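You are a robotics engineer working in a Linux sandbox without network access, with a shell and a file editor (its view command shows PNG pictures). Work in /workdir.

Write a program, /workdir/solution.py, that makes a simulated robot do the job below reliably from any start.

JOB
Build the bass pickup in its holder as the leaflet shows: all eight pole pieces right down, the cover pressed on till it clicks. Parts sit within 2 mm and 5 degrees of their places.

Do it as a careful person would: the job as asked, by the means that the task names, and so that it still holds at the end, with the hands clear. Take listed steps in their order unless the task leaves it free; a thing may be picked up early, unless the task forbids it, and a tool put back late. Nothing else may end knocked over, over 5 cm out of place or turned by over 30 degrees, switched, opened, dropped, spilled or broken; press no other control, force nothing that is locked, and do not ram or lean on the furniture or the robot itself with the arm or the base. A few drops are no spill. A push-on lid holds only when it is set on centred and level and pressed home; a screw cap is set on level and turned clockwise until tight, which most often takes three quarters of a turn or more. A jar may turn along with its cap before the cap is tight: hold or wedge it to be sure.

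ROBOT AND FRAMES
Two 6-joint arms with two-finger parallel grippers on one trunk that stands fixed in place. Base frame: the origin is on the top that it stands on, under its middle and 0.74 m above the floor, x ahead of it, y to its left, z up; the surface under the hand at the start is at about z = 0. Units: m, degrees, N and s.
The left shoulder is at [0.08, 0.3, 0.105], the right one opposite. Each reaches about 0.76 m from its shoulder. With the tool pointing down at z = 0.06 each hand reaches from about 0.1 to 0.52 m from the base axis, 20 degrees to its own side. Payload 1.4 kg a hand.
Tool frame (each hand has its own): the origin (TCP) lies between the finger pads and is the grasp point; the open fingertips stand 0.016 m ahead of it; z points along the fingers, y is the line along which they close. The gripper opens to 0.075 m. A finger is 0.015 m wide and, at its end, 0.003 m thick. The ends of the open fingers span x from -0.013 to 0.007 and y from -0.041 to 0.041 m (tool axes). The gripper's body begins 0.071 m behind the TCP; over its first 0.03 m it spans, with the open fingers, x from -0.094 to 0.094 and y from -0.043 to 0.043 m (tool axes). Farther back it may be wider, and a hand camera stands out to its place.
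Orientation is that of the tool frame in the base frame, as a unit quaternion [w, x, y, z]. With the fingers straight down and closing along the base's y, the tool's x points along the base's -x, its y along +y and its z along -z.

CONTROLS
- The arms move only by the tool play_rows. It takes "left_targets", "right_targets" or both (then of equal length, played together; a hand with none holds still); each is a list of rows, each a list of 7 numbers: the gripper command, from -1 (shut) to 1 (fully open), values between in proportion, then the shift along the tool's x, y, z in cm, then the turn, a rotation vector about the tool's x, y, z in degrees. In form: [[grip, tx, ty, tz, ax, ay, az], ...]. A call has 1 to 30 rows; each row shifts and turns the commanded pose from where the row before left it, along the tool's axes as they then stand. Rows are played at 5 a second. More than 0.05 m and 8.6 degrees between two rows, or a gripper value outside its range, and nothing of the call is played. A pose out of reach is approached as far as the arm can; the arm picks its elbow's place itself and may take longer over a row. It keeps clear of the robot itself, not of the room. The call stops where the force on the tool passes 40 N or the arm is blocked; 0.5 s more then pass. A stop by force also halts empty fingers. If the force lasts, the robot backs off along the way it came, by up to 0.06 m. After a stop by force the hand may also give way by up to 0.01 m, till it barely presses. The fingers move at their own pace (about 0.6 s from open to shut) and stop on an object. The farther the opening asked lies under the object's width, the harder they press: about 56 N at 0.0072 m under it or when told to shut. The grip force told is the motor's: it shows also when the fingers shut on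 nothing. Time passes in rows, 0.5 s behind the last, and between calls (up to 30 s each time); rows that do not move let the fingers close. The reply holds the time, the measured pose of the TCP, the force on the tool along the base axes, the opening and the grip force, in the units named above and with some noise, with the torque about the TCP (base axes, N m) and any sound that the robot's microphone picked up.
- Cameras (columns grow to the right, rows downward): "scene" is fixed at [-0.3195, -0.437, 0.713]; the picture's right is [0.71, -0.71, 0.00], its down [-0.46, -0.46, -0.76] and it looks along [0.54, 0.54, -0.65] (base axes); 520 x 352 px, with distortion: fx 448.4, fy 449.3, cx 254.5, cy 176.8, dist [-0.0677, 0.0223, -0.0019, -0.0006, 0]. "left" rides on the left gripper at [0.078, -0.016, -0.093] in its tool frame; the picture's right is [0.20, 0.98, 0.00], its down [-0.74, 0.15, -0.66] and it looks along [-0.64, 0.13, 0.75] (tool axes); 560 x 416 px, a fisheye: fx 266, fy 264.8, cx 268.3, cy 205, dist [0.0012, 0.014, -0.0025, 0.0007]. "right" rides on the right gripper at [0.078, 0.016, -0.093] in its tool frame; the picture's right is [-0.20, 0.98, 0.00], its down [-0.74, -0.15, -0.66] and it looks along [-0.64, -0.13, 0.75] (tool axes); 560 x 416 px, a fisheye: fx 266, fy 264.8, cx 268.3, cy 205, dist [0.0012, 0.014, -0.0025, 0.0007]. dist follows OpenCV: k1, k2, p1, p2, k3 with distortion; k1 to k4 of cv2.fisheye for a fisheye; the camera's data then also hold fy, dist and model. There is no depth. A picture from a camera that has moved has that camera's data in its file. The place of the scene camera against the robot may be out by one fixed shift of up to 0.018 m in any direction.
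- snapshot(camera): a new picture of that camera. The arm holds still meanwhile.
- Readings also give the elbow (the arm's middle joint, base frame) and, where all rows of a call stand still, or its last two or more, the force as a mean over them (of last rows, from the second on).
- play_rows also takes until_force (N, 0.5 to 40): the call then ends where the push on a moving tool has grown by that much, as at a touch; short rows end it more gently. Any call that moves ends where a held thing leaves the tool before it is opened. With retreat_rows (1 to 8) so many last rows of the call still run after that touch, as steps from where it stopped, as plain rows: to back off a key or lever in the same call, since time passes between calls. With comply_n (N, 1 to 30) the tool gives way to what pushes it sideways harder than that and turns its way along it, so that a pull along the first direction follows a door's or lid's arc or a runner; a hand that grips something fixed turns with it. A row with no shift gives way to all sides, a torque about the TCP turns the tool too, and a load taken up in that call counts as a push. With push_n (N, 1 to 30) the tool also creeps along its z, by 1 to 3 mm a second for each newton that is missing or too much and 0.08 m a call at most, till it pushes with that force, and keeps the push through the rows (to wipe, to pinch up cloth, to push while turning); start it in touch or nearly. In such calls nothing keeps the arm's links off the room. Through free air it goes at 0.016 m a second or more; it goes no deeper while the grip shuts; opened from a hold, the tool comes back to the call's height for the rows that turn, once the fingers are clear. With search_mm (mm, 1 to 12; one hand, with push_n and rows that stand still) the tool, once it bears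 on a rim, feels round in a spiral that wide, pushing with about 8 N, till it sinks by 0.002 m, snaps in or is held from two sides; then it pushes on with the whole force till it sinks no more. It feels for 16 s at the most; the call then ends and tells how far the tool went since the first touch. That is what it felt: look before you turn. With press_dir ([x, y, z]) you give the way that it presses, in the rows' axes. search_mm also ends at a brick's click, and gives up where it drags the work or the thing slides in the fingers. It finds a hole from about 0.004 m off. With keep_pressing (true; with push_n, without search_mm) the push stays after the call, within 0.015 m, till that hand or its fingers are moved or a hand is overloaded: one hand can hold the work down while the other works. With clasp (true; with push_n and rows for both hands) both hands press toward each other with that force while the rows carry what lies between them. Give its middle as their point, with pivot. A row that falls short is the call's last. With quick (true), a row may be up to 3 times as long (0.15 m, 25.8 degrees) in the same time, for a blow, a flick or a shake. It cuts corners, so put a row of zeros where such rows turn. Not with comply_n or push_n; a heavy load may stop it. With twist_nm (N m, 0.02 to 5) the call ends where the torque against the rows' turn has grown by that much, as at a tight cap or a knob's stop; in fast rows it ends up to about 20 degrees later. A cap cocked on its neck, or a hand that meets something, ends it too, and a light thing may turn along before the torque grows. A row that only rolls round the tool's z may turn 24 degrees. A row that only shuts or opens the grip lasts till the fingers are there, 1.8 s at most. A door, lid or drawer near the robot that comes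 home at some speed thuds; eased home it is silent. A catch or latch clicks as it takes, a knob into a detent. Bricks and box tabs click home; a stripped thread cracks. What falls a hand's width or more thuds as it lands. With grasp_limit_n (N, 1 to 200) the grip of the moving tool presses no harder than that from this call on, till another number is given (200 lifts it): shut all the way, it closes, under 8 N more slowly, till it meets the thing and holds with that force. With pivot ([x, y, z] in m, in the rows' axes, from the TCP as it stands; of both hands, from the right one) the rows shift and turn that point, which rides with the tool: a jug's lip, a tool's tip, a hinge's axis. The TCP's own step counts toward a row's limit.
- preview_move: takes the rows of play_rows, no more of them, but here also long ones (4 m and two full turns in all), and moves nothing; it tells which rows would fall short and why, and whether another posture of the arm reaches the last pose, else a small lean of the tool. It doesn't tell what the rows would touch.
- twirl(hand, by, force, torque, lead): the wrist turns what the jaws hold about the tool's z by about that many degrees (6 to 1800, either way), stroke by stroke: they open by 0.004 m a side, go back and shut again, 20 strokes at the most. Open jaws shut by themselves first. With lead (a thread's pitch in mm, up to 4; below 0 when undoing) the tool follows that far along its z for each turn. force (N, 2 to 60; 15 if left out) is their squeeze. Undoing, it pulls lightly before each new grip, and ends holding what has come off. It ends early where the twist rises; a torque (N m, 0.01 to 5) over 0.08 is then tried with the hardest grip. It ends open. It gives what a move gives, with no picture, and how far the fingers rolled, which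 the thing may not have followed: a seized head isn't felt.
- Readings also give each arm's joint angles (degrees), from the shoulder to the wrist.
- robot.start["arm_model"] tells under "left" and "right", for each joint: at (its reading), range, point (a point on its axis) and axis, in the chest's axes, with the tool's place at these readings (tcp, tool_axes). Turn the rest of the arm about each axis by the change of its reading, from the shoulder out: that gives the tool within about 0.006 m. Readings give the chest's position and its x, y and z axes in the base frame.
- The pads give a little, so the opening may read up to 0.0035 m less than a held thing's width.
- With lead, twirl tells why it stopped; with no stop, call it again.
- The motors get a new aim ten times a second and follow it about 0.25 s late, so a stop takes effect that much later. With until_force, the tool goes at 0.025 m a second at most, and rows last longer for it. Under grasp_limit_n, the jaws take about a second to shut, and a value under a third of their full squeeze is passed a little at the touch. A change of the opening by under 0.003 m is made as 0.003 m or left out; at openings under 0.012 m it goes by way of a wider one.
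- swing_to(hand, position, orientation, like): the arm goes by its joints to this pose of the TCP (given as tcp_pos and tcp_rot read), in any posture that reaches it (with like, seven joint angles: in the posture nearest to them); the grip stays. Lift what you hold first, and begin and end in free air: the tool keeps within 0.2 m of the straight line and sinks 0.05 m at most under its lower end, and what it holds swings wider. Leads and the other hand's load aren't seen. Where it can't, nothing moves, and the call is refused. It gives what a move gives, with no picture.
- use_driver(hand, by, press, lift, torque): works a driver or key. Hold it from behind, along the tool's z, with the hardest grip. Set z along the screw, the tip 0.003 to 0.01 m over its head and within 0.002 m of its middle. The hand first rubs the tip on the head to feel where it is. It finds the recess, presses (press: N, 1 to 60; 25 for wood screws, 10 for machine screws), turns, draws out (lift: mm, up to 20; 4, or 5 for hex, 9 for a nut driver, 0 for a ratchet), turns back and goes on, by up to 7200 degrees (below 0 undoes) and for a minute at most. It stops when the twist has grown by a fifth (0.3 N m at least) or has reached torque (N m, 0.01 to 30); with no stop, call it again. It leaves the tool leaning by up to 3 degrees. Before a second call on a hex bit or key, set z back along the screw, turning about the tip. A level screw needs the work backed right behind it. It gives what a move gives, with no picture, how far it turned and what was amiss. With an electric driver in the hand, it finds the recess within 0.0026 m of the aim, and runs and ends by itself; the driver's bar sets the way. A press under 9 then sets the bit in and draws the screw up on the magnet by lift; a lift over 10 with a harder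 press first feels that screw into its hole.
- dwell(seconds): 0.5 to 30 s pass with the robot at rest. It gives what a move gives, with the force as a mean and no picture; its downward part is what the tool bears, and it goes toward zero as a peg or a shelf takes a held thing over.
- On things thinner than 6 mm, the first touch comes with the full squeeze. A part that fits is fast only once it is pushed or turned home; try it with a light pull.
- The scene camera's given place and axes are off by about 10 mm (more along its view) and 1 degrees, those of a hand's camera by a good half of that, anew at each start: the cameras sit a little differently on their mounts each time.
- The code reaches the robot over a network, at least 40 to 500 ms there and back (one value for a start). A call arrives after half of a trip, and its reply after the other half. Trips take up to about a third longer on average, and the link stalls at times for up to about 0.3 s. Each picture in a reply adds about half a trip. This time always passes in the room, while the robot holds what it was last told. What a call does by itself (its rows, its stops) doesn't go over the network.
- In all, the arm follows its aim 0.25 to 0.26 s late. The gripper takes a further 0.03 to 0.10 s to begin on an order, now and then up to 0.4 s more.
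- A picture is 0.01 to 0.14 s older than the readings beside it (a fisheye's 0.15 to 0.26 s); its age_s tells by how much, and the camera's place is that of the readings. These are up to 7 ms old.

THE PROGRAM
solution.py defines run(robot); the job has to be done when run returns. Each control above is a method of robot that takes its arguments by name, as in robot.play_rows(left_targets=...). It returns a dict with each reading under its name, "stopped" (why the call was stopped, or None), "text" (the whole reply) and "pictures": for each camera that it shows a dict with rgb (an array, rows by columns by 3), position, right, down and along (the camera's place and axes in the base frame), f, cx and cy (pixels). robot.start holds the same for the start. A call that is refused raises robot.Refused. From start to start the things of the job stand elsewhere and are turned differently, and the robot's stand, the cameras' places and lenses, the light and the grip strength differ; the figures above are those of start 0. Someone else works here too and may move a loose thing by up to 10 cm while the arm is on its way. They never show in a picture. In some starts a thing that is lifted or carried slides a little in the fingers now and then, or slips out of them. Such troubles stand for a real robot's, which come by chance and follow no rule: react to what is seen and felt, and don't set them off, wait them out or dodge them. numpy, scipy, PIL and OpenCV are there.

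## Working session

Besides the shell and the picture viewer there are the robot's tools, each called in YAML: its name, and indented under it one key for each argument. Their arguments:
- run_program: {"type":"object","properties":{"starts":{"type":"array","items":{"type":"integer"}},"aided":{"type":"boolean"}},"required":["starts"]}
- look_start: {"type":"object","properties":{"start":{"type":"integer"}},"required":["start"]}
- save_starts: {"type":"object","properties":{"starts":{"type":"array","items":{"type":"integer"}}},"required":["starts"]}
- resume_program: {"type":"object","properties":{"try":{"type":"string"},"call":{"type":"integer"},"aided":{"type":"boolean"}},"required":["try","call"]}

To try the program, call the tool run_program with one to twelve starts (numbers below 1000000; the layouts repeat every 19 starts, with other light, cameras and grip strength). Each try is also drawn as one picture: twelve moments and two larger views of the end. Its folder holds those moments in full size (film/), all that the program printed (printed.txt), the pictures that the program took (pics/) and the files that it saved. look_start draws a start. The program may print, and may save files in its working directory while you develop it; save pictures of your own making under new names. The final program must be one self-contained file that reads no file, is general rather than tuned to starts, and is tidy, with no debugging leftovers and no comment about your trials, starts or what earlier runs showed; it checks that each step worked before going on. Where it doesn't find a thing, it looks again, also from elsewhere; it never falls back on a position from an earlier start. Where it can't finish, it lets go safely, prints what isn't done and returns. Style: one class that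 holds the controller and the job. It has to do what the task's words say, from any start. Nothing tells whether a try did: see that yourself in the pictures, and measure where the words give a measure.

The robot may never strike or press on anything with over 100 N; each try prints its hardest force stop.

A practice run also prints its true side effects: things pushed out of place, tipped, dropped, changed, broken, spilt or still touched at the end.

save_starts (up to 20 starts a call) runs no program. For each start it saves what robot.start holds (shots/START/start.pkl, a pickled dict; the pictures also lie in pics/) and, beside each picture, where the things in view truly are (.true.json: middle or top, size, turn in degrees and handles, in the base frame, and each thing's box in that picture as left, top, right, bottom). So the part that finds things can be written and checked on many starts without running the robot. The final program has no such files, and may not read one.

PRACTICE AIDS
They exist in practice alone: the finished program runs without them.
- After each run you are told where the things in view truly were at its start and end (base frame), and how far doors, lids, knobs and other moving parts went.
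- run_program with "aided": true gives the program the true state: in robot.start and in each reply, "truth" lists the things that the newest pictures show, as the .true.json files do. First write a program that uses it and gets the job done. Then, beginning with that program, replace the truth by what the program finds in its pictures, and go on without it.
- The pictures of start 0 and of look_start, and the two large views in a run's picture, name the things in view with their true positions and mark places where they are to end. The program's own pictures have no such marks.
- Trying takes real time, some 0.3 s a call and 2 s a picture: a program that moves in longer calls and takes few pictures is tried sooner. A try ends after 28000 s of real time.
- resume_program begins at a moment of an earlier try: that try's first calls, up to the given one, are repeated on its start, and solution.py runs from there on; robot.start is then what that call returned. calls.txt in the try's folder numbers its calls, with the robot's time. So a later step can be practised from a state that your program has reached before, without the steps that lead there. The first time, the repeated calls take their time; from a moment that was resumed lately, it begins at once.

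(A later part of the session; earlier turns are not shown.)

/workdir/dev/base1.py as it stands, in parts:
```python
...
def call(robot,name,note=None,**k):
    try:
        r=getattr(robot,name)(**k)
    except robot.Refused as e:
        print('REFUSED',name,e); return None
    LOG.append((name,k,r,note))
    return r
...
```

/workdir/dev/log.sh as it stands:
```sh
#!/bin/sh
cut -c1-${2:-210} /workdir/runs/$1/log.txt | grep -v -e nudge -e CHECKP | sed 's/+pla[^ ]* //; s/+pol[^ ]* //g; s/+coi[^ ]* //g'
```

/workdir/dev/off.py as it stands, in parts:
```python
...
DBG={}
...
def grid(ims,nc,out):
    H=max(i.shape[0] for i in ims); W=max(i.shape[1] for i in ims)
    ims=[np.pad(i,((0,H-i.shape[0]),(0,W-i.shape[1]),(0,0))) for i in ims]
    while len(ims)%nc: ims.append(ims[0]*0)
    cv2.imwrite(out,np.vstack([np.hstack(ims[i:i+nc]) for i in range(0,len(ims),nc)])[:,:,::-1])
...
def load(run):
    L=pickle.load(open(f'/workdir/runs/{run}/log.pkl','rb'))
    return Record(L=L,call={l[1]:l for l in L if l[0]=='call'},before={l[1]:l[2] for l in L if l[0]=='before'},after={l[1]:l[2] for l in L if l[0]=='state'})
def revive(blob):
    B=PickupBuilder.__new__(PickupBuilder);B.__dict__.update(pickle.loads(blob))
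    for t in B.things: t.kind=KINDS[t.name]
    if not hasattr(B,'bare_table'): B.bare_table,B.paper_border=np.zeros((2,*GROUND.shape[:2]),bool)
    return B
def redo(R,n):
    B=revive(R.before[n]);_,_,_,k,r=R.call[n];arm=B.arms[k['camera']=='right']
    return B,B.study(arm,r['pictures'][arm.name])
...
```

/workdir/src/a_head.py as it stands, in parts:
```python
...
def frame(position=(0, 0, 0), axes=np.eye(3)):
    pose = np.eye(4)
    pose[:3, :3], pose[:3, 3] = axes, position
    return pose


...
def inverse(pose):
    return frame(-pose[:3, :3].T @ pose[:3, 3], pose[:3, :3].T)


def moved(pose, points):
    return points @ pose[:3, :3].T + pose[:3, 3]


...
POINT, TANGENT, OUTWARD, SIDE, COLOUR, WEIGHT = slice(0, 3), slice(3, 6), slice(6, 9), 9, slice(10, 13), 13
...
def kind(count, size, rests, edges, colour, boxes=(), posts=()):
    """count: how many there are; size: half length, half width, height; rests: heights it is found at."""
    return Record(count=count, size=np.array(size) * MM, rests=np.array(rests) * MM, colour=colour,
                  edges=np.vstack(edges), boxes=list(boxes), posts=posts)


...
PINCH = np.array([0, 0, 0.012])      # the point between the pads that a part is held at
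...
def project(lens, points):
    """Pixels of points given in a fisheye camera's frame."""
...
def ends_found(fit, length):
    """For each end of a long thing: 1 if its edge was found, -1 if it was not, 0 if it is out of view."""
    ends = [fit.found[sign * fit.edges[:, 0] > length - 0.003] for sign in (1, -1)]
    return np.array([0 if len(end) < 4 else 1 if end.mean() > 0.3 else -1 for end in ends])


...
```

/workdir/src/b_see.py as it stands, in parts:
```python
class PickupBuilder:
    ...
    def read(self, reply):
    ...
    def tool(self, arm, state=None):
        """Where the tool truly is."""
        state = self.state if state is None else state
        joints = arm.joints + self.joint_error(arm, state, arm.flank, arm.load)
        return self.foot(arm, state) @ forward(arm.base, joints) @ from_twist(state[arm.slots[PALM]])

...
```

View /workdir/tmp/a.png

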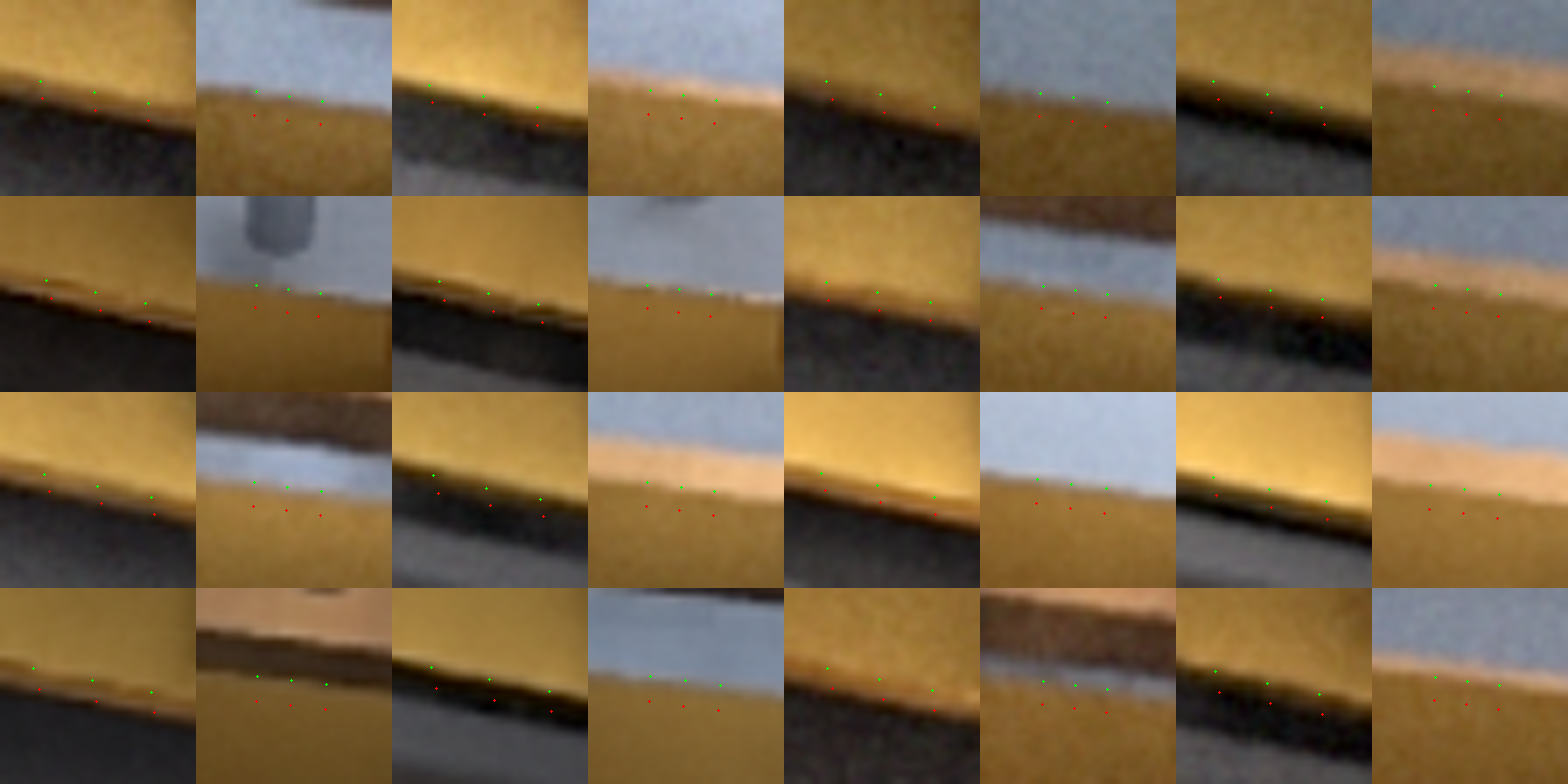

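```bash
cd /workdir; cat > dev/slides.py <<'E'
import sys; ARG=sys.argv[1:]; sys.argv=sys.argv[:1]
exec(open('/workdir/dev/off.py').read())
import os
for d in sorted(glob.glob('/workdir/runs/%s_start*'%ARG[0])):
    run=os.path.basename(d);R=load(run);txt=[]
    # true tilt and height of each carried thing against the read tool, per call
    for side in ('left','right'):
        ep=[]
        def flush():
            if len(ep)>2:
                v=np.array([e[2] for e in ep]);j=np.linalg.norm(np.diff(v[:,:3],axis=0),axis=1)
                if j.max()>float(ARG[1]) or v[:,3].max()>=5: txt.append((ep[0][1],[(e[0],*np.round(e[2],1).tolist()) for e in ep[:9]]))
            ep.clear()
        for n in sorted(R.call):
            r=R.call[n][4]
            if side+'_tcp_pos' not in r: continue
            if r[side+'_grasp_force']<5 or r[side+'_gripper_width']<0.004: flush();continue
            T=frame(r[side+'_tcp_pos'],Rotation.from_quat(np.roll(r[side+'_tcp_rot'],-1)).as_matrix())
            w=r[side+'_gripper_width'];key='pole piece' if w<0.012 else 'coil' if w<0.03 else 'pickup'
            c=[u for u in r.get('truth') or [] if key in u['name'] and (key!='pickup' or 'coil' not in u['name'])]
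            if not c: continue
            B=revive(R.after[max(k for k in R.after if k<=n)]);arm=B.arms[side=='right'];B.read(r);T=B.tool(arm)
            u=min(c,key=lambda u:np.linalg.norm(u['centre']-moved(T,PINCH)));p=moved(inverse(T),u['centre'])*1000
            if np.linalg.norm(p-PINCH*1000)<25: ep.append((n,u['name'],np.r_[p,u['tilt']]))
        flush()
    print(run)
    for t in txt: print('   ',t[0],' '.join('%d:(%.0f %.0f %.0f t%d)'%e for e in t[1]))
E
python3 dev/slides.py 021 3.0; for s in 20:244 26:330 30:21; do dev/log.sh 021_start${s%:*} 200 | grep -B4 -A3 "^ *${s#*:} SETBACK"; done
```

```text
021_start19
    pickup baseplate 25:(4 1 7 t0) 26:(4 1 8 t6) 27:(3 1 7 t1) 29:(2 -1 8 t1) 30:(2 -1 8 t1) 32:(2 1 8 t1) 33:(2 1 8 t1) 34:(1 2 8 t1) 35:(2 1 7 t1)
    pickup coil 45:(2 -1 19 t0) 46:(2 -2 18 t5) 47:(-0 -1 19 t0) 49:(3 1 19 t1) 51:(2 0 19 t1) 52:(2 0 19 t1) 53:(2 1 19 t1) 54:(2 1 18 t0) 55:(2 2 18 t0)
    pickup coil 65:(3 1 20 t0) 66:(3 2 20 t2) 67:(0 2 20 t0) 69:(-0 -0 20 t1) 71:(0 1 20 t0) 72:(1 2 19 t1) 73:(0 1 20 t1)
    pole piece 102:(1 -1 17 t0) 103:(1 -1 18 t3) 104:(0 -1 18 t0) 106:(-1 3 18 t1) 108:(-2 1 18 t1) 109:(-2 2 18 t1) 110:(0 0 17 t2) 111:(-0 2 18 t2)
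    pole piece 159:(-2 1 18 t0) 160:(-3 0 18 t7) 161:(-2 -0 19 t1) 163:(-1 -3 17 t1) 165:(-2 -1 18 t1) 166:(-2 -2 17 t1) 167:(-2 -2 16 t1) 168:(-2 -2 16 t1)
    pole piece 177:(0 -2 18 t0) 178:(-0 -2 18 t4) 179:(2 -5 16 t1) 181:(-1 1 17 t1) 183:(-1 -0 19 t1) 184:(-1 -1 18 t1) 185:(-1 -2 17 t1) 186:(-1 -1 18 t1)
    pole piece 195:(-0 -1 18 t1) 196:(-0 -1 18 t4) 197:(1 -4 18 t1) 199:(-1 2 18 t1) 200:(-0 1 18 t1) 202:(0 -1 17 t1) 203:(-0 -2 18 t1) 204:(-0 -2 16 t2) 205:(-0 -1 17 t2)
    pole piece 213:(-1 0 19 t0) 214:(-0 0 19 t5) 215:(4 -4 17 t0) 217:(1 -2 19 t0) 219:(1 -1 19 t1) 220:(1 -2 18 t0) 221:(0 -2 18 t1) 222:(1 -2 18 t1)
    pickup cover 230:(1 -2 16 t0) 231:(2 -1 17 t3) 232:(1 -3 16 t0) 234:(-2 1 16 t1) 235:(-1 1 16 t1) 237:(-0 -2 16 t1) 238:(-0 -1 15 t0) 239:(0 -2 15 t0) 240:(1 -4 13 t0)
021_start20
    pickup baseplate 24:(0 -1 8 t0) 25:(-1 0 8 t6) 26:(1 0 9 t1) 28:(-1 -1 9 t1) 29:(-1 -0 9 t1) 31:(-0 1 9 t1) 32:(-1 1 9 t0) 33:(-0 3 8 t0) 34:(-0 2 9 t0)
    pole piece 79:(-1 -0 18 t0) 80:(-2 -0 18 t3) 81:(-2 -3 18 t0) 83:(-3 -0 18 t1) 85:(-3 -1 18 t0) 86:(-1 0 16 t1) 87:(-2 -0 17 t1)
    pole piece 227:(-0 -4 19 t1) 228:(0 -4 20 t2) 229:(2 -2 18 t0) 231:(-1 1 18 t1) 232:(-1 2 18 t1) 234:(-0 -1 18 t1) 235:(-0 -0 18 t1) 236:(0 -1 18 t1) 237:(-0 0 18 t1)
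    pole piece 114:(-0 -0 18 t0) 115:(0 -1 18 t5) 116:(3 -4 17 t0) 118:(2 -0 17 t1) 119:(2 -0 17 t1) 121:(1 -2 17 t0) 122:(1 -2 16 t1) 123:(1 -2 17 t1)
    pole piece 132:(0 -4 19 t0) 133:(1 -5 19 t3) 134:(4 -4 17 t1) 136:(3 -1 18 t1) 137:(4 -2 18 t1) 139:(2 -2 17 t0) 140:(2 -0 17 t1) 141:(2 2 18 t1)
    pole piece 179:(1 -0 18 t1) 180:(1 0 18 t4) 181:(-2 -2 19 t1) 183:(2 0 18 t1) 184:(2 -0 18 t1) 186:(0 -1 18 t2) 187:(0 -1 17 t1) 188:(-0 -0 17 t1) 189:(1 -0 18 t1)
    pole piece 197:(2 -0 18 t1) 198:(2 -0 19 t3) 199:(4 -4 18 t1) 201:(1 2 19 t1) 202:(1 1 18 t1) 204:(2 -0 18 t1) 205:(2 0 18 t1) 206:(2 -0 18 t1) 207:(3 -1 18 t1)
    pickup cover 254:(3 -1 15 t0) 255:(2 -0 15 t3) 256:(2 -3 14 t1) 258:(-0 1 15 t1) 260:(1 -0 15 t1) 261:(1 0 14 t1) 262:(1 -1 14 t0) 263:(1 -1 14 t0) 264:(2 -3 12 t0)
021_start25
    pickup baseplate 25:(1 0 7 t0) 26:(1 1 7 t6) 27:(2 1 8 t1) 29:(-1 -1 8 t0) 30:(-1 -1 8 t1) 31:(-1 -1 9 t2) 33:(-0 1 8 t0) 34:(-1 2 7 t0) 35:(-1 1 8 t0)
    pickup coil 44:(-1 2 20 t0) 45:(-2 3 20 t2) 46:(2 3 20 t0) 48:(-1 -1 19 t1) 49:(-1 -1 19 t1) 51:(-0 -0 20 t1) 52:(-0 -0 20 t1) 53:(-0 1 20 t1) 54:(0 1 20 t1)
    pickup coil 69:(-2 -0 20 t0) 70:(-1 -0 20 t4) 71:(-2 -1 20 t0) 73:(1 2 20 t0) 75:(-0 1 20 t1) 76:(1 1 20 t1) 77:(0 1 19 t0) 78:(-0 -0 19 t0) 79:(0 0 20 t0)
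    pole piece 93:(1 1 18 t1) 94:(1 1 19 t4) 95:(3 1 18 t1) 97:(-1 -2 18 t0) 98:(-1 -2 18 t1) 99:(-1 -2 18 t1) 101:(0 -1 18 t1) 102:(1 1 17 t1) 103:(1 0 18 t1)
    pole piece 115:(0 -0 17 t0) 116:(-0 -0 18 t3) 117:(-1 -2 17 t0) 119:(3 1 17 t1) 121:(2 0 18 t1) 122:(2 1 17 t1) 123:(2 -0 16 t1) 124:(2 -0 17 t1)
    pole piece 150:(2 0 18 t0) 151:(2 -0 18 t6) 152:(4 -4 18 t1) 154:(3 -1 18 t1) 155:(3 -1 18 t1) 157:(2 -0 16 t0) 158:(1 0 17 t1) 159:(2 -0 17 t1)
    pole piece 168:(-2 -1 18 t0) 169:(-1 -1 18 t4) 170:(-3 -2 18 t0) 172:(-0 1 18 t1) 173:(0 1 18 t1) 175:(-2 -1 18 t1) 176:(-1 -1 17 t1) 177:(-1 -1 17 t2) 178:(-1 -1 18 t2)
    pole piece 205:(-0 -0 16 t1) 206:(-0 -1 17 t3) 207:(4 -3 16 t0) 209:(1 -1 17 t1) 211:(2 -0 17 t1) 212:(1 -0 15 t1) 213:(1 -0 15 t1) 214:(1 -0 16 t1)
    pole piece 222:(-1 -4 18 t1) 223:(0 -5 19 t2) 224:(3 -3 18 t1) 226:(1 -1 18 t0) 228:(1 0 18 t1) 229:(1 0 18 t1) 230:(1 -0 17 t1) 231:(0 0 17 t1) 232:(1 -0 18 t1)
    pickup cover 240:(4 -2 15 t0) 241:(4 -2 16 t2) 242:(3 -2 15 t1) 244:(-0 0 16 t1) 246:(0 -0 15 t0) 247:(1 -1 14 t1) 248:(1 -2 12 t1) 249:(2 -3 12 t1) 250:(0 -4 10 t0)
021_start26
    pickup baseplate 25:(2 -0 7 t0) 26:(1 -0 7 t4) 27:(1 0 7 t0) 29:(-3 -2 7 t1) 31:(-2 0 7 t1) 32:(-2 0 7 t1) 33:(-2 0 6 t2) 34:(-0 2 6 t2) 35:(-0 1 8 t1)
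    pickup baseplate 92:(-2 1 8 t0) 93:(-2 0 7 t5) 94:(-1 3 8 t2) 95:(2 2 13 t1) 97:(-2 -2 13 t1) 98:(-2 -2 13 t1) 100:(-0 1 13 t2) 101:(-1 0 13 t2) 102:(-0 1 12 t2)
    pickup coil 135:(0 -1 19 t0) 136:(-0 -1 20 t3) 137:(-1 -1 19 t1) 139:(2 1 20 t1) 141:(1 1 19 t1) 142:(0 0 18 t0) 143:(1 0 19 t0)
    pickup coil 152:(-2 1 21 t0) 153:(-3 1 21 t3) 154:(1 3 21 t1) 155:(3 2 20 t1) 157:(1 1 20 t1) 158:(2 1 20 t1) 160:(0 -0 20 t1) 161:(1 0 20 t1) 162:(1 0 20 t1)
    pole piece 191:(-0 2 18 t0) 192:(-0 2 19 t3) 193:(-1 -2 18 t1) 195:(0 -1 19 t1) 196:(1 -1 19 t1) 197:(1 -1 18 t1) 199:(0 -1 19 t1) 200:(0 -0 19 t1) 201:(-1 -1 18 t0)
    pole piece 212:(1 -1 18 t0) 213:(1 -1 18 t4) 214:(1 0 18 t1) 216:(1 -4 19 t1) 217:(1 -3 19 t0) 218:(1 -3 19 t1) 220:(0 -1 19 t1) 221:(0 -1 18 t1) 222:(0 -1 18 t1)
    pole piece 255:(1 -1 17 t0) 256:(0 -0 18 t5) 257:(2 2 18 t1) 259:(-1 -1 18 t0) 260:(-1 -1 18 t0) 262:(-1 -1 18 t0) 263:(-1 -1 18 t0) 264:(-1 -1 18 t0) 265:(-1 -1 18 t0)
    pole piece 297:(0 -3 17 t0) 298:(1 -3 18 t3) 299:(4 -3 16 t1) 301:(2 -0 17 t1) 303:(1 -1 17 t1) 304:(1 -0 16 t1) 305:(1 -0 16 t2) 306:(2 -0 17 t2)
    pole piece 315:(1 -2 17 t0) 316:(1 -0 19 t3) 317:(4 -3 17 t1) 319:(1 2 18 t1) 320:(0 2 18 t1) 322:(1 0 17 t1) 323:(1 -1 16 t1) 324:(2 -1 16 t2) 325:(1 -1 17 t2)
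    pickup cover 338:(2 -1 16 t0) 339:(2 -1 17 t2) 340:(3 -2 16 t0) 342:(1 1 16 t1) 344:(2 -0 16 t1) 345:(2 -0 15 t1) 346:(2 -2 14 t1) 347:(3 -3 13 t1) 348:(2 -3 12 t1)
021_start27
    pickup baseplate 24:(1 2 8 t0) 25:(1 2 9 t2) 26:(0 1 10 t1) 28:(-3 -1 9 t0) 30:(-2 1 10 t0) 31:(-1 1 9 t1) 32:(-2 -0 9 t1) 33:(-2 -0 9 t0) 34:(-1 1 8 t0)
    pickup coil 46:(-1 1 19 t0) 47:(-1 1 20 t4) 48:(2 3 19 t1) 50:(-1 -1 20 t1) 51:(-0 -0 21 t1) 53:(-0 0 20 t1) 54:(0 1 20 t1) 55:(-0 1 19 t0) 56:(0 1 19 t0)
    pole piece 103:(0 -1 18 t0) 104:(1 -1 20 t2) 105:(1 -2 19 t0) 107:(-2 2 20 t0) 109:(-1 0 19 t1) 110:(1 -1 19 t1) 111:(-0 0 19 t1)
    pole piece 175:(1 -3 19 t0) 176:(0 -3 20 t2) 177:(2 -2 19 t1) 179:(0 2 20 t1) 181:(0 0 19 t1) 182:(1 -0 19 t2) 183:(2 -1 19 t2)
    pole piece 139:(-0 1 18 t0) 140:(0 1 18 t4) 141:(1 -5 17 t0) 143:(2 0 17 t0) 144:(1 0 18 t0) 146:(1 -0 16 t0) 147:(1 1 15 t1) 148:(2 0 16 t1)
    pole piece 156:(0 -2 19 t1) 157:(-0 -3 20 t6) 158:(-1 -1 19 t1) 160:(0 -1 18 t1) 162:(0 -0 18 t1) 163:(0 -0 18 t2) 164:(2 1 18 t2)
    pole piece 194:(1 1 20 t0) 195:(1 1 21 t3) 196:(4 -3 19 t1) 198:(2 -1 20 t0) 200:(2 -0 20 t1) 201:(2 -0 19 t1) 202:(1 0 20 t1) 203:(2 -0 20 t1)
    pole piece 212:(-0 -1 19 t0) 213:(0 -1 19 t3) 214:(4 -4 18 t1) 216:(2 0 18 t0) 217:(2 -0 19 t1) 219:(2 0 18 t0) 220:(1 -0 19 t1) 221:(2 0 18 t1) 222:(0 1 17 t1)
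    pickup cover 233:(4 -2 16 t0) 234:(4 -2 16 t3) 235:(3 -2 17 t1) 237:(-0 2 18 t2) 239:(1 -0 17 t2) 240:(1 -1 16 t0) 241:(1 -2 16 t0) 242:(1 -2 14 t0) 243:(1 -2 14 t0)
021_start28
    pickup baseplate 27:(0 2 7 t0) 28:(-0 2 8 t4) 29:(0 2 7 t1) 31:(-3 -2 8 t0) 33:(-2 1 7 t0) 34:(-2 0 8 t0) 35:(-2 -0 8 t1) 36:(-2 0 8 t0) 37:(-2 1 7 t0)
    pickup coil 47:(2 3 20 t0) 48:(1 2 20 t3) 49:(2 4 20 t0) 51:(-2 -2 20 t1) 53:(-1 1 21 t1) 54:(-0 1 21 t1) 55:(0 0 20 t2) 56:(-0 0 21 t1) 57:(-0 0 21 t0)
    pickup coil 67:(-2 -0 20 t0) 68:(-2 0 20 t3) 69:(-2 -2 20 t0) 71:(0 0 20 t1) 72:(-0 1 20 t1) 74:(-0 1 21 t1) 75:(1 2 20 t1) 76:(-0 1 20 t1)
    pole piece 90:(-4 -2 17 t1) 91:(-6 -2 17 t14) 92:(-7 -2 16 t0) 94:(-3 -1 17 t0) 96:(-6 -1 16 t0) 97:(-5 -1 16 t1) 98:(-5 -2 15 t2) 99:(-5 -2 16 t2)
    pole piece 125:(1 -3 18 t0) 126:(1 -3 19 t4) 127:(2 -5 19 t0) 129:(1 -1 19 t1) 131:(1 -1 19 t0) 132:(1 -0 18 t1) 133:(2 -1 19 t1)
    pole piece 141:(2 2 18 t0) 142:(2 1 19 t3) 143:(0 1 19 t1) 145:(2 -3 19 t1) 147:(1 -1 18 t1) 148:(2 -1 18 t1) 149:(1 2 19 t1)
    pole piece 158:(2 -2 19 t0) 159:(1 -2 20 t5) 160:(-1 -3 20 t1) 162:(2 0 19 t1) 163:(2 0 19 t1) 165:(0 -1 19 t1) 166:(0 -1 18 t1) 167:(1 -1 18 t1)
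    pole piece 195:(0 -1 19 t0) 196:(1 -1 20 t4) 197:(4 -3 19 t0) 199:(0 1 19 t1) 201:(1 0 19 t1) 202:(2 -0 19 t0) 203:(2 -1 19 t1) 204:(1 -0 19 t1)
    pole piece 212:(1 -3 18 t1) 213:(1 -3 18 t3) 214:(4 -4 18 t0) 216:(3 -1 17 t0) 217:(4 -1 17 t1) 219:(2 0 17 t1) 220:(2 1 17 t1) 221:(1 1 17 t1) 222:(2 1 18 t1)
    pickup cover 230:(4 -2 16 t0) 231:(3 -2 16 t2) 232:(3 -2 17 t1) 234:(1 1 17 t2) 236:(1 -0 17 t1) 237:(1 -1 16 t1) 238:(2 -2 15 t0) 239:(2 -2 15 t0) 240:(1 -2 15 t0)
021_start29
    pickup baseplate 26:(-0 0 8 t0) 27:(-1 0 8 t4) 28:(-0 2 8 t1) 30:(-2 -1 8 t4) 31:(-1 1 9 t4) 33:(-1 2 9 t4) 34:(-1 3 9 t4) 35:(-2 1 8 t4) 36:(-1 2 9 t4)
    pickup coil 81:(-1 -1 20 t0) 82:(0 -1 20 t2) 83:(2 3 20 t1) 85:(1 -0 22 t1) 87:(-0 2 21 t1) 88:(-0 2 21 t1) 89:(0 3 21 t1) 90:(0 2 21 t0) 91:(1 2 21 t1)
    pole piece 105:(-0 -2 18 t0) 106:(0 -3 18 t3) 107:(1 2 18 t0) 109:(-0 -1 18 t1) 111:(-0 0 18 t1) 112:(-1 -0 17 t1) 113:(-1 -0 18 t1) 114:(-1 -0 17 t1)
    pole piece 132:(-1 -0 17 t1) 133:(-1 -0 17 t6) 134:(-2 -2 18 t1) 136:(-1 -1 18 t0) 138:(-2 -2 18 t3) 139:(-3 -2 18 t3) 140:(-3 -2 18 t4) 141:(-2 -2 18 t4) 142:(-3 -2 17 t3)
    pole piece 152:(0 -0 18 t1) 153:(1 -0 19 t3) 154:(3 -5 17 t0) 156:(2 -1 18 t1) 157:(2 -2 18 t1) 158:(2 -2 18 t1) 160:(2 -2 17 t0) 161:(2 -2 17 t1) 162:(2 -2 17 t1)
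    pole piece 171:(-2 -2 17 t1) 172:(-2 -2 17 t6) 173:(2 -4 16 t1) 174:(2 -4 16 t1) 176:(-0 -1 17 t1) 177:(-0 -2 18 t1) 179:(-1 -2 17 t0) 180:(-1 -1 16 t1) 181:(-0 -2 17 t1)
    pole piece 190:(-1 -0 17 t0) 191:(-2 -1 18 t6) 192:(-3 -2 18 t1) 194:(-1 0 18 t0) 195:(-1 -1 18 t1) 197:(-1 -0 18 t1) 198:(-2 -1 17 t0) 199:(-1 0 17 t1) 200:(-2 -0 17 t1)
    pole piece 224:(-1 -3 18 t1) 225:(-1 -3 19 t3) 226:(2 -4 18 t1) 228:(1 -1 18 t0) 229:(-0 -1 18 t1) 231:(1 -1 18 t1) 232:(1 -2 18 t1) 233:(1 -2 18 t1) 234:(0 -2 18 t2)
    pole piece 244:(-0 -2 18 t1) 245:(-0 -2 18 t3) 246:(3 -4 17 t1) 248:(1 -2 18 t1) 249:(1 -2 17 t1) 251:(1 -2 17 t1) 252:(1 -2 16 t0) 253:(-0 -1 16 t1) 254:(1 -1 17 t1)
    pickup cover 265:(2 -2 14 t0) 266:(2 -2 14 t3) 267:(1 -3 13 t1) 269:(-1 0 13 t1) 271:(-0 -1 13 t0) 272:(-0 -2 12 t1) 273:(0 -2 11 t1) 274:(1 -3 10 t1) 275:(0 -4 9 t0)
021_start30
    pickup coil 66:(4 2 18 t0) 67:(4 2 19 t2) 68:(3 2 19 t0) 70:(0 -0 19 t1) 71:(-0 -0 19 t1) 73:(0 1 19 t1) 74:(0 1 19 t0) 75:(1 2 18 t0) 76:(0 1 19 t0)
    pole piece 84:(0 1 18 t0) 85:(0 1 19 t3) 86:(1 -1 18 t0) 88:(-2 1 18 t1) 89:(-2 1 18 t1) 91:(-2 0 19 t1) 92:(-2 1 19 t0) 93:(-1 -0 18 t1) 94:(-1 -0 18 t1)
    pole piece 110:(1 -2 17 t0) 111:(-0 -2 19 t2) 112:(0 -2 18 t0) 114:(-2 1 19 t2) 116:(-1 0 19 t2) 117:(-2 1 18 t0) 118:(-1 -1 17 t1) 119:(-2 0 18 t1)
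    pole piece 137:(0 -3 19 t0) 138:(0 -3 20 t2) 139:(-1 0 20 t0) 141:(1 -0 19 t1) 143:(-0 0 20 t1) 144:(-0 0 19 t1) 145:(-0 1 18 t1) 146:(-0 0 19 t1)
    pole piece 214:(2 -4 17 t1) 215:(1 -4 18 t2) 216:(2 -2 17 t1) 218:(1 0 18 t1) 220:(0 0 18 t1) 221:(-0 0 18 t1) 222:(1 0 16 t2) 223:(1 0 17 t2)
    pole piece 156:(1 3 18 t0) 157:(1 2 18 t4) 158:(3 -5 18 t1) 160:(3 -2 18 t1) 161:(2 -2 18 t1) 163:(1 -1 17 t0) 164:(1 -1 16 t1) 165:(2 -0 16 t1)
    pole piece 173:(-0 -3 18 t1) 174:(0 -3 19 t2) 175:(-1 -1 18 t1) 177:(3 1 18 t1) 178:(3 1 18 t0) 180:(0 0 18 t0) 181:(0 0 18 t0) 182:(0 1 18 t1) 183:(0 0 17 t1)
    pole piece 194:(-0 -0 18 t0) 195:(1 0 19 t6) 196:(3 -4 17 t0) 198:(1 0 18 t0) 199:(1 -1 18 t1) 201:(1 -0 19 t1) 202:(0 -1 18 t1) 203:(0 -1 17 t1) 204:(0 -0 17 t1)
    pole piece 241:(2 2 18 t0) 242:(2 2 20 t3) 243:(4 -4 18 t1) 245:(3 -0 19 t0) 246:(3 -1 19 t1) 248:(2 -1 18 t1) 249:(2 -1 17 t2) 250:(2 1 18 t2)
    pickup cover 258:(2 -2 14 t0) 259:(3 -2 14 t2) 260:(1 -2 14 t0) 262:(-2 2 15 t1) 264:(-1 -1 15 t1) 265:(-1 -0 14 t1) 266:(-0 -2 13 t0) 267:(-0 -3 12 t0) 268:(-0 -4 10 t0)
021_start31
    pickup baseplate 26:(2 2 7 t0) 27:(2 2 7 t5) 28:(3 2 7 t1) 30:(-1 -2 8 t1) 31:(-1 -2 8 t1) 32:(-1 -2 8 t1) 34:(0 2 8 t1) 35:(-0 1 8 t1) 36:(1 2 7 t0)
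    pickup coil 48:(3 0 19 t0) 49:(3 1 18 t5) 50:(0 -1 19 t1) 52:(2 -0 20 t1) 53:(2 -0 20 t1) 54:(1 -1 20 t1) 55:(2 0 20 t1) 57:(1 0 20 t1) 58:(1 -0 19 t1)
    pickup coil 68:(3 2 19 t0) 69:(3 3 20 t2) 70:(2 3 19 t0) 72:(-2 -2 20 t1) 74:(-0 0 20 t1) 75:(0 0 20 t1) 76:(-0 0 19 t1) 77:(1 2 17 t1) 78:(1 1 19 t1)
    pole piece 86:(1 -2 18 t0) 87:(2 -1 18 t3) 88:(0 -2 18 t0) 90:(-0 1 19 t1) 92:(-1 1 19 t1) 93:(-0 1 18 t1) 94:(-1 2 18 t1)
    pole piece 111:(0 -4 18 t1) 112:(0 -3 18 t2) 113:(1 -2 18 t1) 115:(-1 2 18 t1) 116:(-0 2 19 t2) 118:(-0 -0 19 t2) 119:(-1 0 19 t2) 120:(-1 -0 18 t1) 121:(0 -0 17 t1)
    pole piece 132:(1 -0 18 t0) 133:(1 0 19 t6) 134:(3 -5 17 t1) 136:(1 -1 18 t2) 137:(2 -0 18 t1) 139:(1 -1 18 t1) 140:(1 -1 16 t0) 141:(1 -1 16 t1) 142:(2 -1 17 t1)
    pole piece 150:(1 -1 18 t1) 151:(1 -1 20 t3) 152:(2 -4 19 t0) 154:(0 2 19 t1) 156:(1 -0 19 t1) 157:(-0 0 18 t0) 158:(1 -1 18 t0) 159:(1 -0 18 t0)
    pole piece 208:(0 -0 17 t0) 209:(0 -1 18 t3) 210:(2 -3 18 t1) 212:(-0 -0 18 t1) 214:(-0 -1 17 t1) 215:(-0 -1 16 t1) 216:(0 -2 18 t1)
    pole piece 225:(3 -2 19 t1) 226:(2 -2 20 t2) 227:(2 -4 20 t2) 229:(2 2 20 t1) 230:(2 2 20 t1) 232:(3 -1 20 t1) 233:(2 0 20 t1) 234:(2 -0 18 t1) 235:(2 -0 19 t1)
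    pickup cover 245:(5 -0 15 t0) 246:(6 -1 16 t3) 247:(3 -2 16 t0) 249:(-0 1 17 t1) 251:(2 0 17 t1) 252:(1 1 17 t1) 253:(1 1 17 t1) 254:(1 1 17 t1) 255:(1 1 17 t0)
021_start32
    pickup baseplate 26:(-4 1 8 t0) 27:(-4 1 8 t3) 28:(-2 3 7 t1) 29:(1 3 8 t0) 31:(-1 0 7 t1) 33:(-1 1 8 t1) 34:(-1 1 8 t1) 35:(-1 0 9 t1) 36:(-1 2 8 t0)
    pickup coil 46:(1 1 19 t0) 47:(1 -0 20 t6) 48:(-0 -1 20 t1) 50:(1 1 20 t1) 51:(0 1 20 t1) 53:(0 1 20 t2) 54:(0 1 20 t1) 55:(0 1 20 t1) 56:(0 0 20 t1)
    pickup coil 69:(-1 2 20 t0) 70:(-0 2 20 t2) 71:(4 3 18 t1) 72:(4 3 19 t1) 74:(2 1 19 t1) 76:(2 1 19 t1) 77:(2 1 20 t1) 78:(2 0 19 t0) 79:(1 1 18 t0)
    pole piece 90:(0 -2 18 t1) 91:(1 -3 19 t3) 92:(2 -2 18 t1) 94:(-0 -0 18 t1) 96:(-0 -1 18 t1) 97:(-0 -1 18 t1) 98:(0 -1 18 t1) 99:(1 -1 18 t1)
    pole piece 117:(1 -0 19 t0) 118:(1 -0 19 t6) 119:(-1 -2 18 t1) 121:(2 -1 18 t1) 123:(-0 -0 19 t1) 124:(0 -1 18 t1) 125:(1 -1 18 t1)
    pole piece 133:(2 -2 20 t0) 134:(3 -2 20 t6) 135:(2 -4 20 t0) 137:(2 -1 20 t1) 139:(1 -1 20 t1) 140:(2 -1 20 t1) 141:(1 -1 20 t1) 142:(1 -1 20 t1)
    pole piece 150:(0 -1 20 t2) 151:(0 -1 20 t6) 152:(3 -4 20 t2) 154:(2 -1 20 t2) 155:(2 -2 20 t1) 157:(2 -1 20 t1) 158:(2 -2 20 t1) 159:(1 -0 20 t1) 160:(2 -1 20 t1)
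    pole piece 180:(-1 1 19 t1) 181:(-0 2 20 t2) 182:(-2 -2 20 t2) 184:(1 1 19 t2) 186:(-1 -1 19 t2) 187:(-0 -1 19 t2) 188:(-0 -1 19 t2)
    pole piece 197:(-0 -1 18 t1) 198:(0 -1 18 t4) 199:(-3 -2 19 t1) 201:(2 0 18 t1) 203:(-0 -0 18 t0) 204:(-1 -0 19 t1) 205:(-1 -0 18 t2) 206:(-0 0 18 t2)
    pole piece 232:(1 -2 19 t1) 233:(2 -1 20 t3) 234:(4 -4 19 t1) 236:(2 -0 20 t1) 237:(3 -1 20 t0) 239:(2 -1 19 t0) 240:(1 -0 19 t1) 241:(1 0 19 t1) 242:(1 0 19 t1)
    pickup cover 254:(5 -2 15 t0) 255:(5 -1 15 t2) 256:(3 -3 16 t1) 258:(1 1 15 t1) 260:(2 -0 15 t1) 261:(2 -1 15 t1) 262:(1 0 15 t2) 263:(2 -1 15 t1) 264:(3 -1 14 t0)
021_start33
    pickup baseplate 25:(0 -1 7 t0) 26:(0 0 8 t5) 27:(1 0 8 t1) 29:(-3 -1 8 t1) 30:(-3 -1 9 t1) 32:(-0 1 9 t1) 33:(-1 1 8 t1) 34:(-2 1 8 t1) 35:(-1 1 9 t2)
    pickup baseplate 93:(-3 -0 9 t0) 94:(-3 -1 9 t5) 95:(-2 3 10 t2) 96:(1 2 9 t1) 98:(-3 -1 9 t0) 99:(-4 -1 10 t1) 101:(-2 2 9 t1) 102:(-2 1 9 t1) 103:(-2 2 9 t1)
    pickup coil 116:(1 -0 21 t0) 117:(1 -1 20 t6) 118:(3 2 21 t1) 120:(-0 0 21 t2) 122:(0 1 20 t2) 123:(1 0 20 t2) 124:(0 1 21 t2) 125:(0 0 20 t0) 126:(2 0 20 t0)
    pickup coil 138:(-0 3 20 t0) 139:(0 3 21 t2) 140:(1 3 20 t0) 142:(-1 -0 21 t1) 144:(-0 1 21 t1) 145:(-0 1 21 t1) 146:(-0 1 20 t0) 147:(-0 1 19 t1) 148:(-1 0 20 t1)
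    pole piece 156:(1 2 18 t1) 157:(-0 1 18 t4) 158:(2 -3 18 t0) 160:(0 0 19 t1) 162:(1 -0 19 t1) 163:(1 -0 19 t1) 164:(1 -1 19 t1) 165:(1 -0 19 t1) 166:(1 -1 18 t1)
    pole piece 175:(1 -1 18 t1) 176:(-0 -2 19 t3) 177:(1 -2 18 t1) 179:(-2 2 19 t1) 181:(-0 -1 19 t1) 182:(-1 0 19 t1) 183:(-1 -0 19 t1) 184:(0 -1 18 t1) 185:(-0 0 18 t1)
    pole piece 195:(-1 -2 18 t1) 196:(-1 -1 19 t3) 197:(-2 -1 19 t0) 199:(0 2 18 t1) 201:(-1 2 19 t1) 202:(1 2 18 t1) 203:(1 3 19 t1) 204:(1 3 19 t1) 205:(0 0 19 t1)
    pole piece 215:(-1 3 17 t1) 216:(-1 2 18 t2) 217:(0 -2 17 t0) 219:(-1 -0 18 t1) 221:(-1 -0 18 t1) 222:(-1 -0 17 t0) 223:(-1 -0 17 t1) 224:(-1 -0 17 t1)
    pole piece 234:(-1 -2 18 t1) 235:(-1 -2 18 t2) 236:(0 -2 17 t1) 238:(-1 2 18 t1) 240:(-1 0 18 t1) 241:(-1 -0 18 t2) 242:(-1 1 18 t2)
    pole piece 259:(2 4 20 t1) 260:(1 4 21 t2) 261:(2 -3 19 t1) 263:(1 -0 20 t2) 265:(2 -0 20 t2) 266:(2 -1 20 t1) 267:(1 0 20 t1) 268:(2 -0 20 t1)
    pole piece 300:(-1 2 20 t0) 301:(-1 2 20 t2) 302:(0 -2 20 t1) 303:(2 -2 20 t0) 305:(-0 0 20 t0) 307:(1 -2 20 t0) 308:(0 -1 20 t1) 309:(1 -0 19 t2) 310:(2 -1 19 t2)
    pole piece 279:(2 -1 19 t0) 280:(2 -1 20 t7) 281:(2 -5 21 t2) 283:(4 1 19 t0) 285:(2 -1 20 t0) 286:(1 -1 19 t1) 287:(2 -2 19 t1) 288:(2 -2 18 t1) 289:(2 -1 19 t1)
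    pickup cover 324:(1 1 17 t0) 325:(1 1 18 t1) 326:(4 -2 16 t1) 328:(2 2 16 t1) 330:(3 -1 16 t0) 331:(3 -2 14 t0) 332:(2 -2 13 t0) 333:(1 -2 13 t0) 334:(-0 -3 12 t0)
021_start34
    pickup baseplate 25:(0 -1 7 t0) 26:(-1 -1 8 t5) 27:(-0 -1 6 t1) 29:(4 2 7 t0) 30:(4 3 8 t0) 32:(2 2 6 t1) 33:(1 2 7 t1) 34:(1 2 7 t1) 35:(2 3 5 t0)
    pickup coil 45:(3 3 18 t0) 46:(3 3 19 t2) 47:(2 2 19 t1) 49:(-1 -1 19 t1) 51:(-0 1 18 t1) 52:(0 0 19 t1) 53:(-1 0 18 t1) 54:(0 -0 19 t1) 55:(-0 -1 19 t1)
    pickup coil 68:(1 2 19 t0) 69:(0 2 20 t2) 70:(4 -3 19 t0) 72:(0 2 19 t1) 74:(2 -1 19 t1) 75:(0 -1 18 t0) 76:(2 -3 17 t0) 77:(2 -2 18 t0)
    pole piece 85:(3 -1 18 t1) 86:(3 -1 18 t3) 87:(2 0 18 t1) 89:(-3 -4 19 t1) 91:(-2 -2 18 t1) 92:(1 -0 17 t1) 93:(-0 -1 18 t1)
    pole piece 101:(2 -2 18 t1) 102:(2 -3 19 t4) 103:(3 0 19 t1) 105:(-1 -3 19 t2) 107:(-0 -1 19 t1) 108:(-1 -2 17 t0) 109:(1 -1 18 t1) 110:(0 -1 19 t1)
    pole piece 120:(-1 -2 18 t0) 121:(-2 -2 19 t6) 122:(3 -5 17 t1) 124:(3 -2 17 t0) 125:(2 -2 18 t0) 127:(2 -2 17 t1) 128:(2 0 17 t2) 129:(2 -0 17 t2)
    pole piece 137:(-1 -2 18 t0) 138:(-1 -3 18 t6) 139:(1 -5 18 t0) 141:(1 -1 18 t0) 143:(1 -1 19 t0) 144:(0 -2 18 t1) 145:(0 -1 17 t2) 146:(0 -1 18 t2)
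    pole piece 174:(0 -3 18 t0) 175:(-0 -4 19 t4) 176:(-2 -4 19 t1) 178:(1 -2 18 t0) 180:(0 -1 19 t1) 181:(1 -2 18 t0) 182:(0 -1 18 t1) 183:(2 -0 18 t1) 184:(2 -1 18 t1)
    pole piece 192:(1 -1 18 t0) 193:(1 -1 19 t3) 194:(5 -3 18 t0) 196:(-0 2 18 t0) 198:(2 -0 18 t1) 199:(2 1 18 t1) 200:(1 -0 17 t1) 201:(2 -1 16 t2) 202:(2 -1 17 t2)
    pole piece 218:(-0 -2 18 t1) 219:(0 -1 19 t3) 220:(3 -3 18 t1) 222:(-1 3 19 t1) 224:(1 0 19 t1) 225:(0 -0 18 t2) 226:(1 -0 17 t3) 227:(1 -0 18 t3)
    pickup cover 235:(4 -2 14 t0) 236:(4 -2 15 t3) 237:(3 -2 15 t0) 239:(0 1 15 t1) 241:(1 -1 15 t1) 242:(1 -0 15 t1) 243:(2 0 15 t1) 244:(2 -1 14 t0) 245:(2 -1 13 t0)
240    look left [T-E [ 0.2  -0.56  0.57] tilt 0/0.4] 
240 seated True [-0.09 -0.13 -0.58]
240 === fill cover right lean 10.000 cost 2.822 [ 0.41 -0.16  0.  ] [0.31 0.08 0.02]
244    look right cov:0.44/45 [T-E [ 0.17 -0.59  0.58] tilt 0/0.4] 
244 SETBACK the cover is gone
246    look right [T-E [ 0.26 -0.58  0.56] tilt 0/0.4] 
248    look right [T-E [ 0.27 -0.58  0.55] tilt 0/0.4] 
248 === fill cover right lean 10.000 cost 4.021 [ 0.41 -0.16 -0.  ] [0.31 0.08 0.02]
328    look right [T-E [ 0.64 -0.26  0.64] tilt 0/0.8] 
328 seated True [ 0.15 -0.12 -0.5 ]
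328 === fill cover right lean 5.000 cost 1.887 [ 0.41 -0.13  0.  ] [0.31 0.03 0.02]
330    look right cov:0.42/50 [T-E [ 0.65 -0.26  0.65] tilt 0/0.8] 
330 SETBACK the cover is gone
332    look right [T-E [ 0.66 -0.22  0.63] tilt 0/0.8] 
332 === fill cover right lean 5.000 cost 3.397 [ 0.41 -0.13 -0.  ] [0.31 0.03 0.02]
334    look right cov:0.48/7 [T-E [ 0.71 -0.25  0.62] tilt 0/0.8] 
 19    look left  
 19 survey ['block', 'cover', 'pole', 'pole', 'pole', 'pole', 'pole', 'pole', 'holder', 'pole', 'pole', 'coil', 'plate', 'coil']
 19 === fill plate left lean 5.000 cost 0.876 [0.27 0.25 0.02] [0.31 0.07 0.02]
 21    look left  
 21 SETBACK the plate is gone
 23    look left  
 23 === fill plate left lean 5.000 cost 2.376 [0.27 0.25 0.02] [0.31 0.07 0.02]
 25    look left  
```

```bash
cd /workdir; cat > tmp/c4.py <<'E'
exec(open('dev/off.py').read())
ims=[]
for a in sys.argv[2:]:
    run,n=a.split(':');R=load(run);n=int(n);got=[]
    DBG['track']=lambda B,s,t,f: got.append((B,s,t,f)) if t.name==sys.argv[1] else 0
    redo(R,n)
    if not got: print('no track');continue
    B,s,t,f=got[0];px=project(s.lens,moved(f.pose,f.edges[:,POINT]));print(a,f.match,f.surprise,f.swell,ends_found(f,t.kind.size[0]))
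    lo=(px.min(0)-12).astype(int).clip(0);hi=(px.max(0)+12).astype(int);sc=4
    top=np.percentile(s.rgb[lo[1]:hi[1],lo[0]:hi[0]],70)*1.3
    im=(255*(s.rgb/top).clip(0,1)**0.8).astype(np.uint8)[lo[1]:hi[1],lo[0]:hi[0]]
    im=cv2.resize(im,None,fx=sc,fy=sc,interpolation=cv2.INTER_CUBIC)
    for u,g in zip(px,f.found): cv2.circle(im,tuple(int(a) for a in (u-lo+.5)*sc),1,(0,255,0) if g>.5 else (255,0,0),-1)
    ims.append(im[::-1,::-1].copy())
grid(ims,len(ims),'tmp/a.png')
E
python3 tmp/c4.py cover 021_start26:330 021_start20:244 021_start26:343
```

```text
021_start26:330 0.41675642584026446 50.4892602561542 0.0021874271667972 [1 1]
021_start20:244 0.4434468530724647 45.14942997740881 0.0009386241189315903 [1 1]
021_start26:343 0.39459798034767496 0.1508446113761806 0.01896552191772234 [ 1 -1]
```

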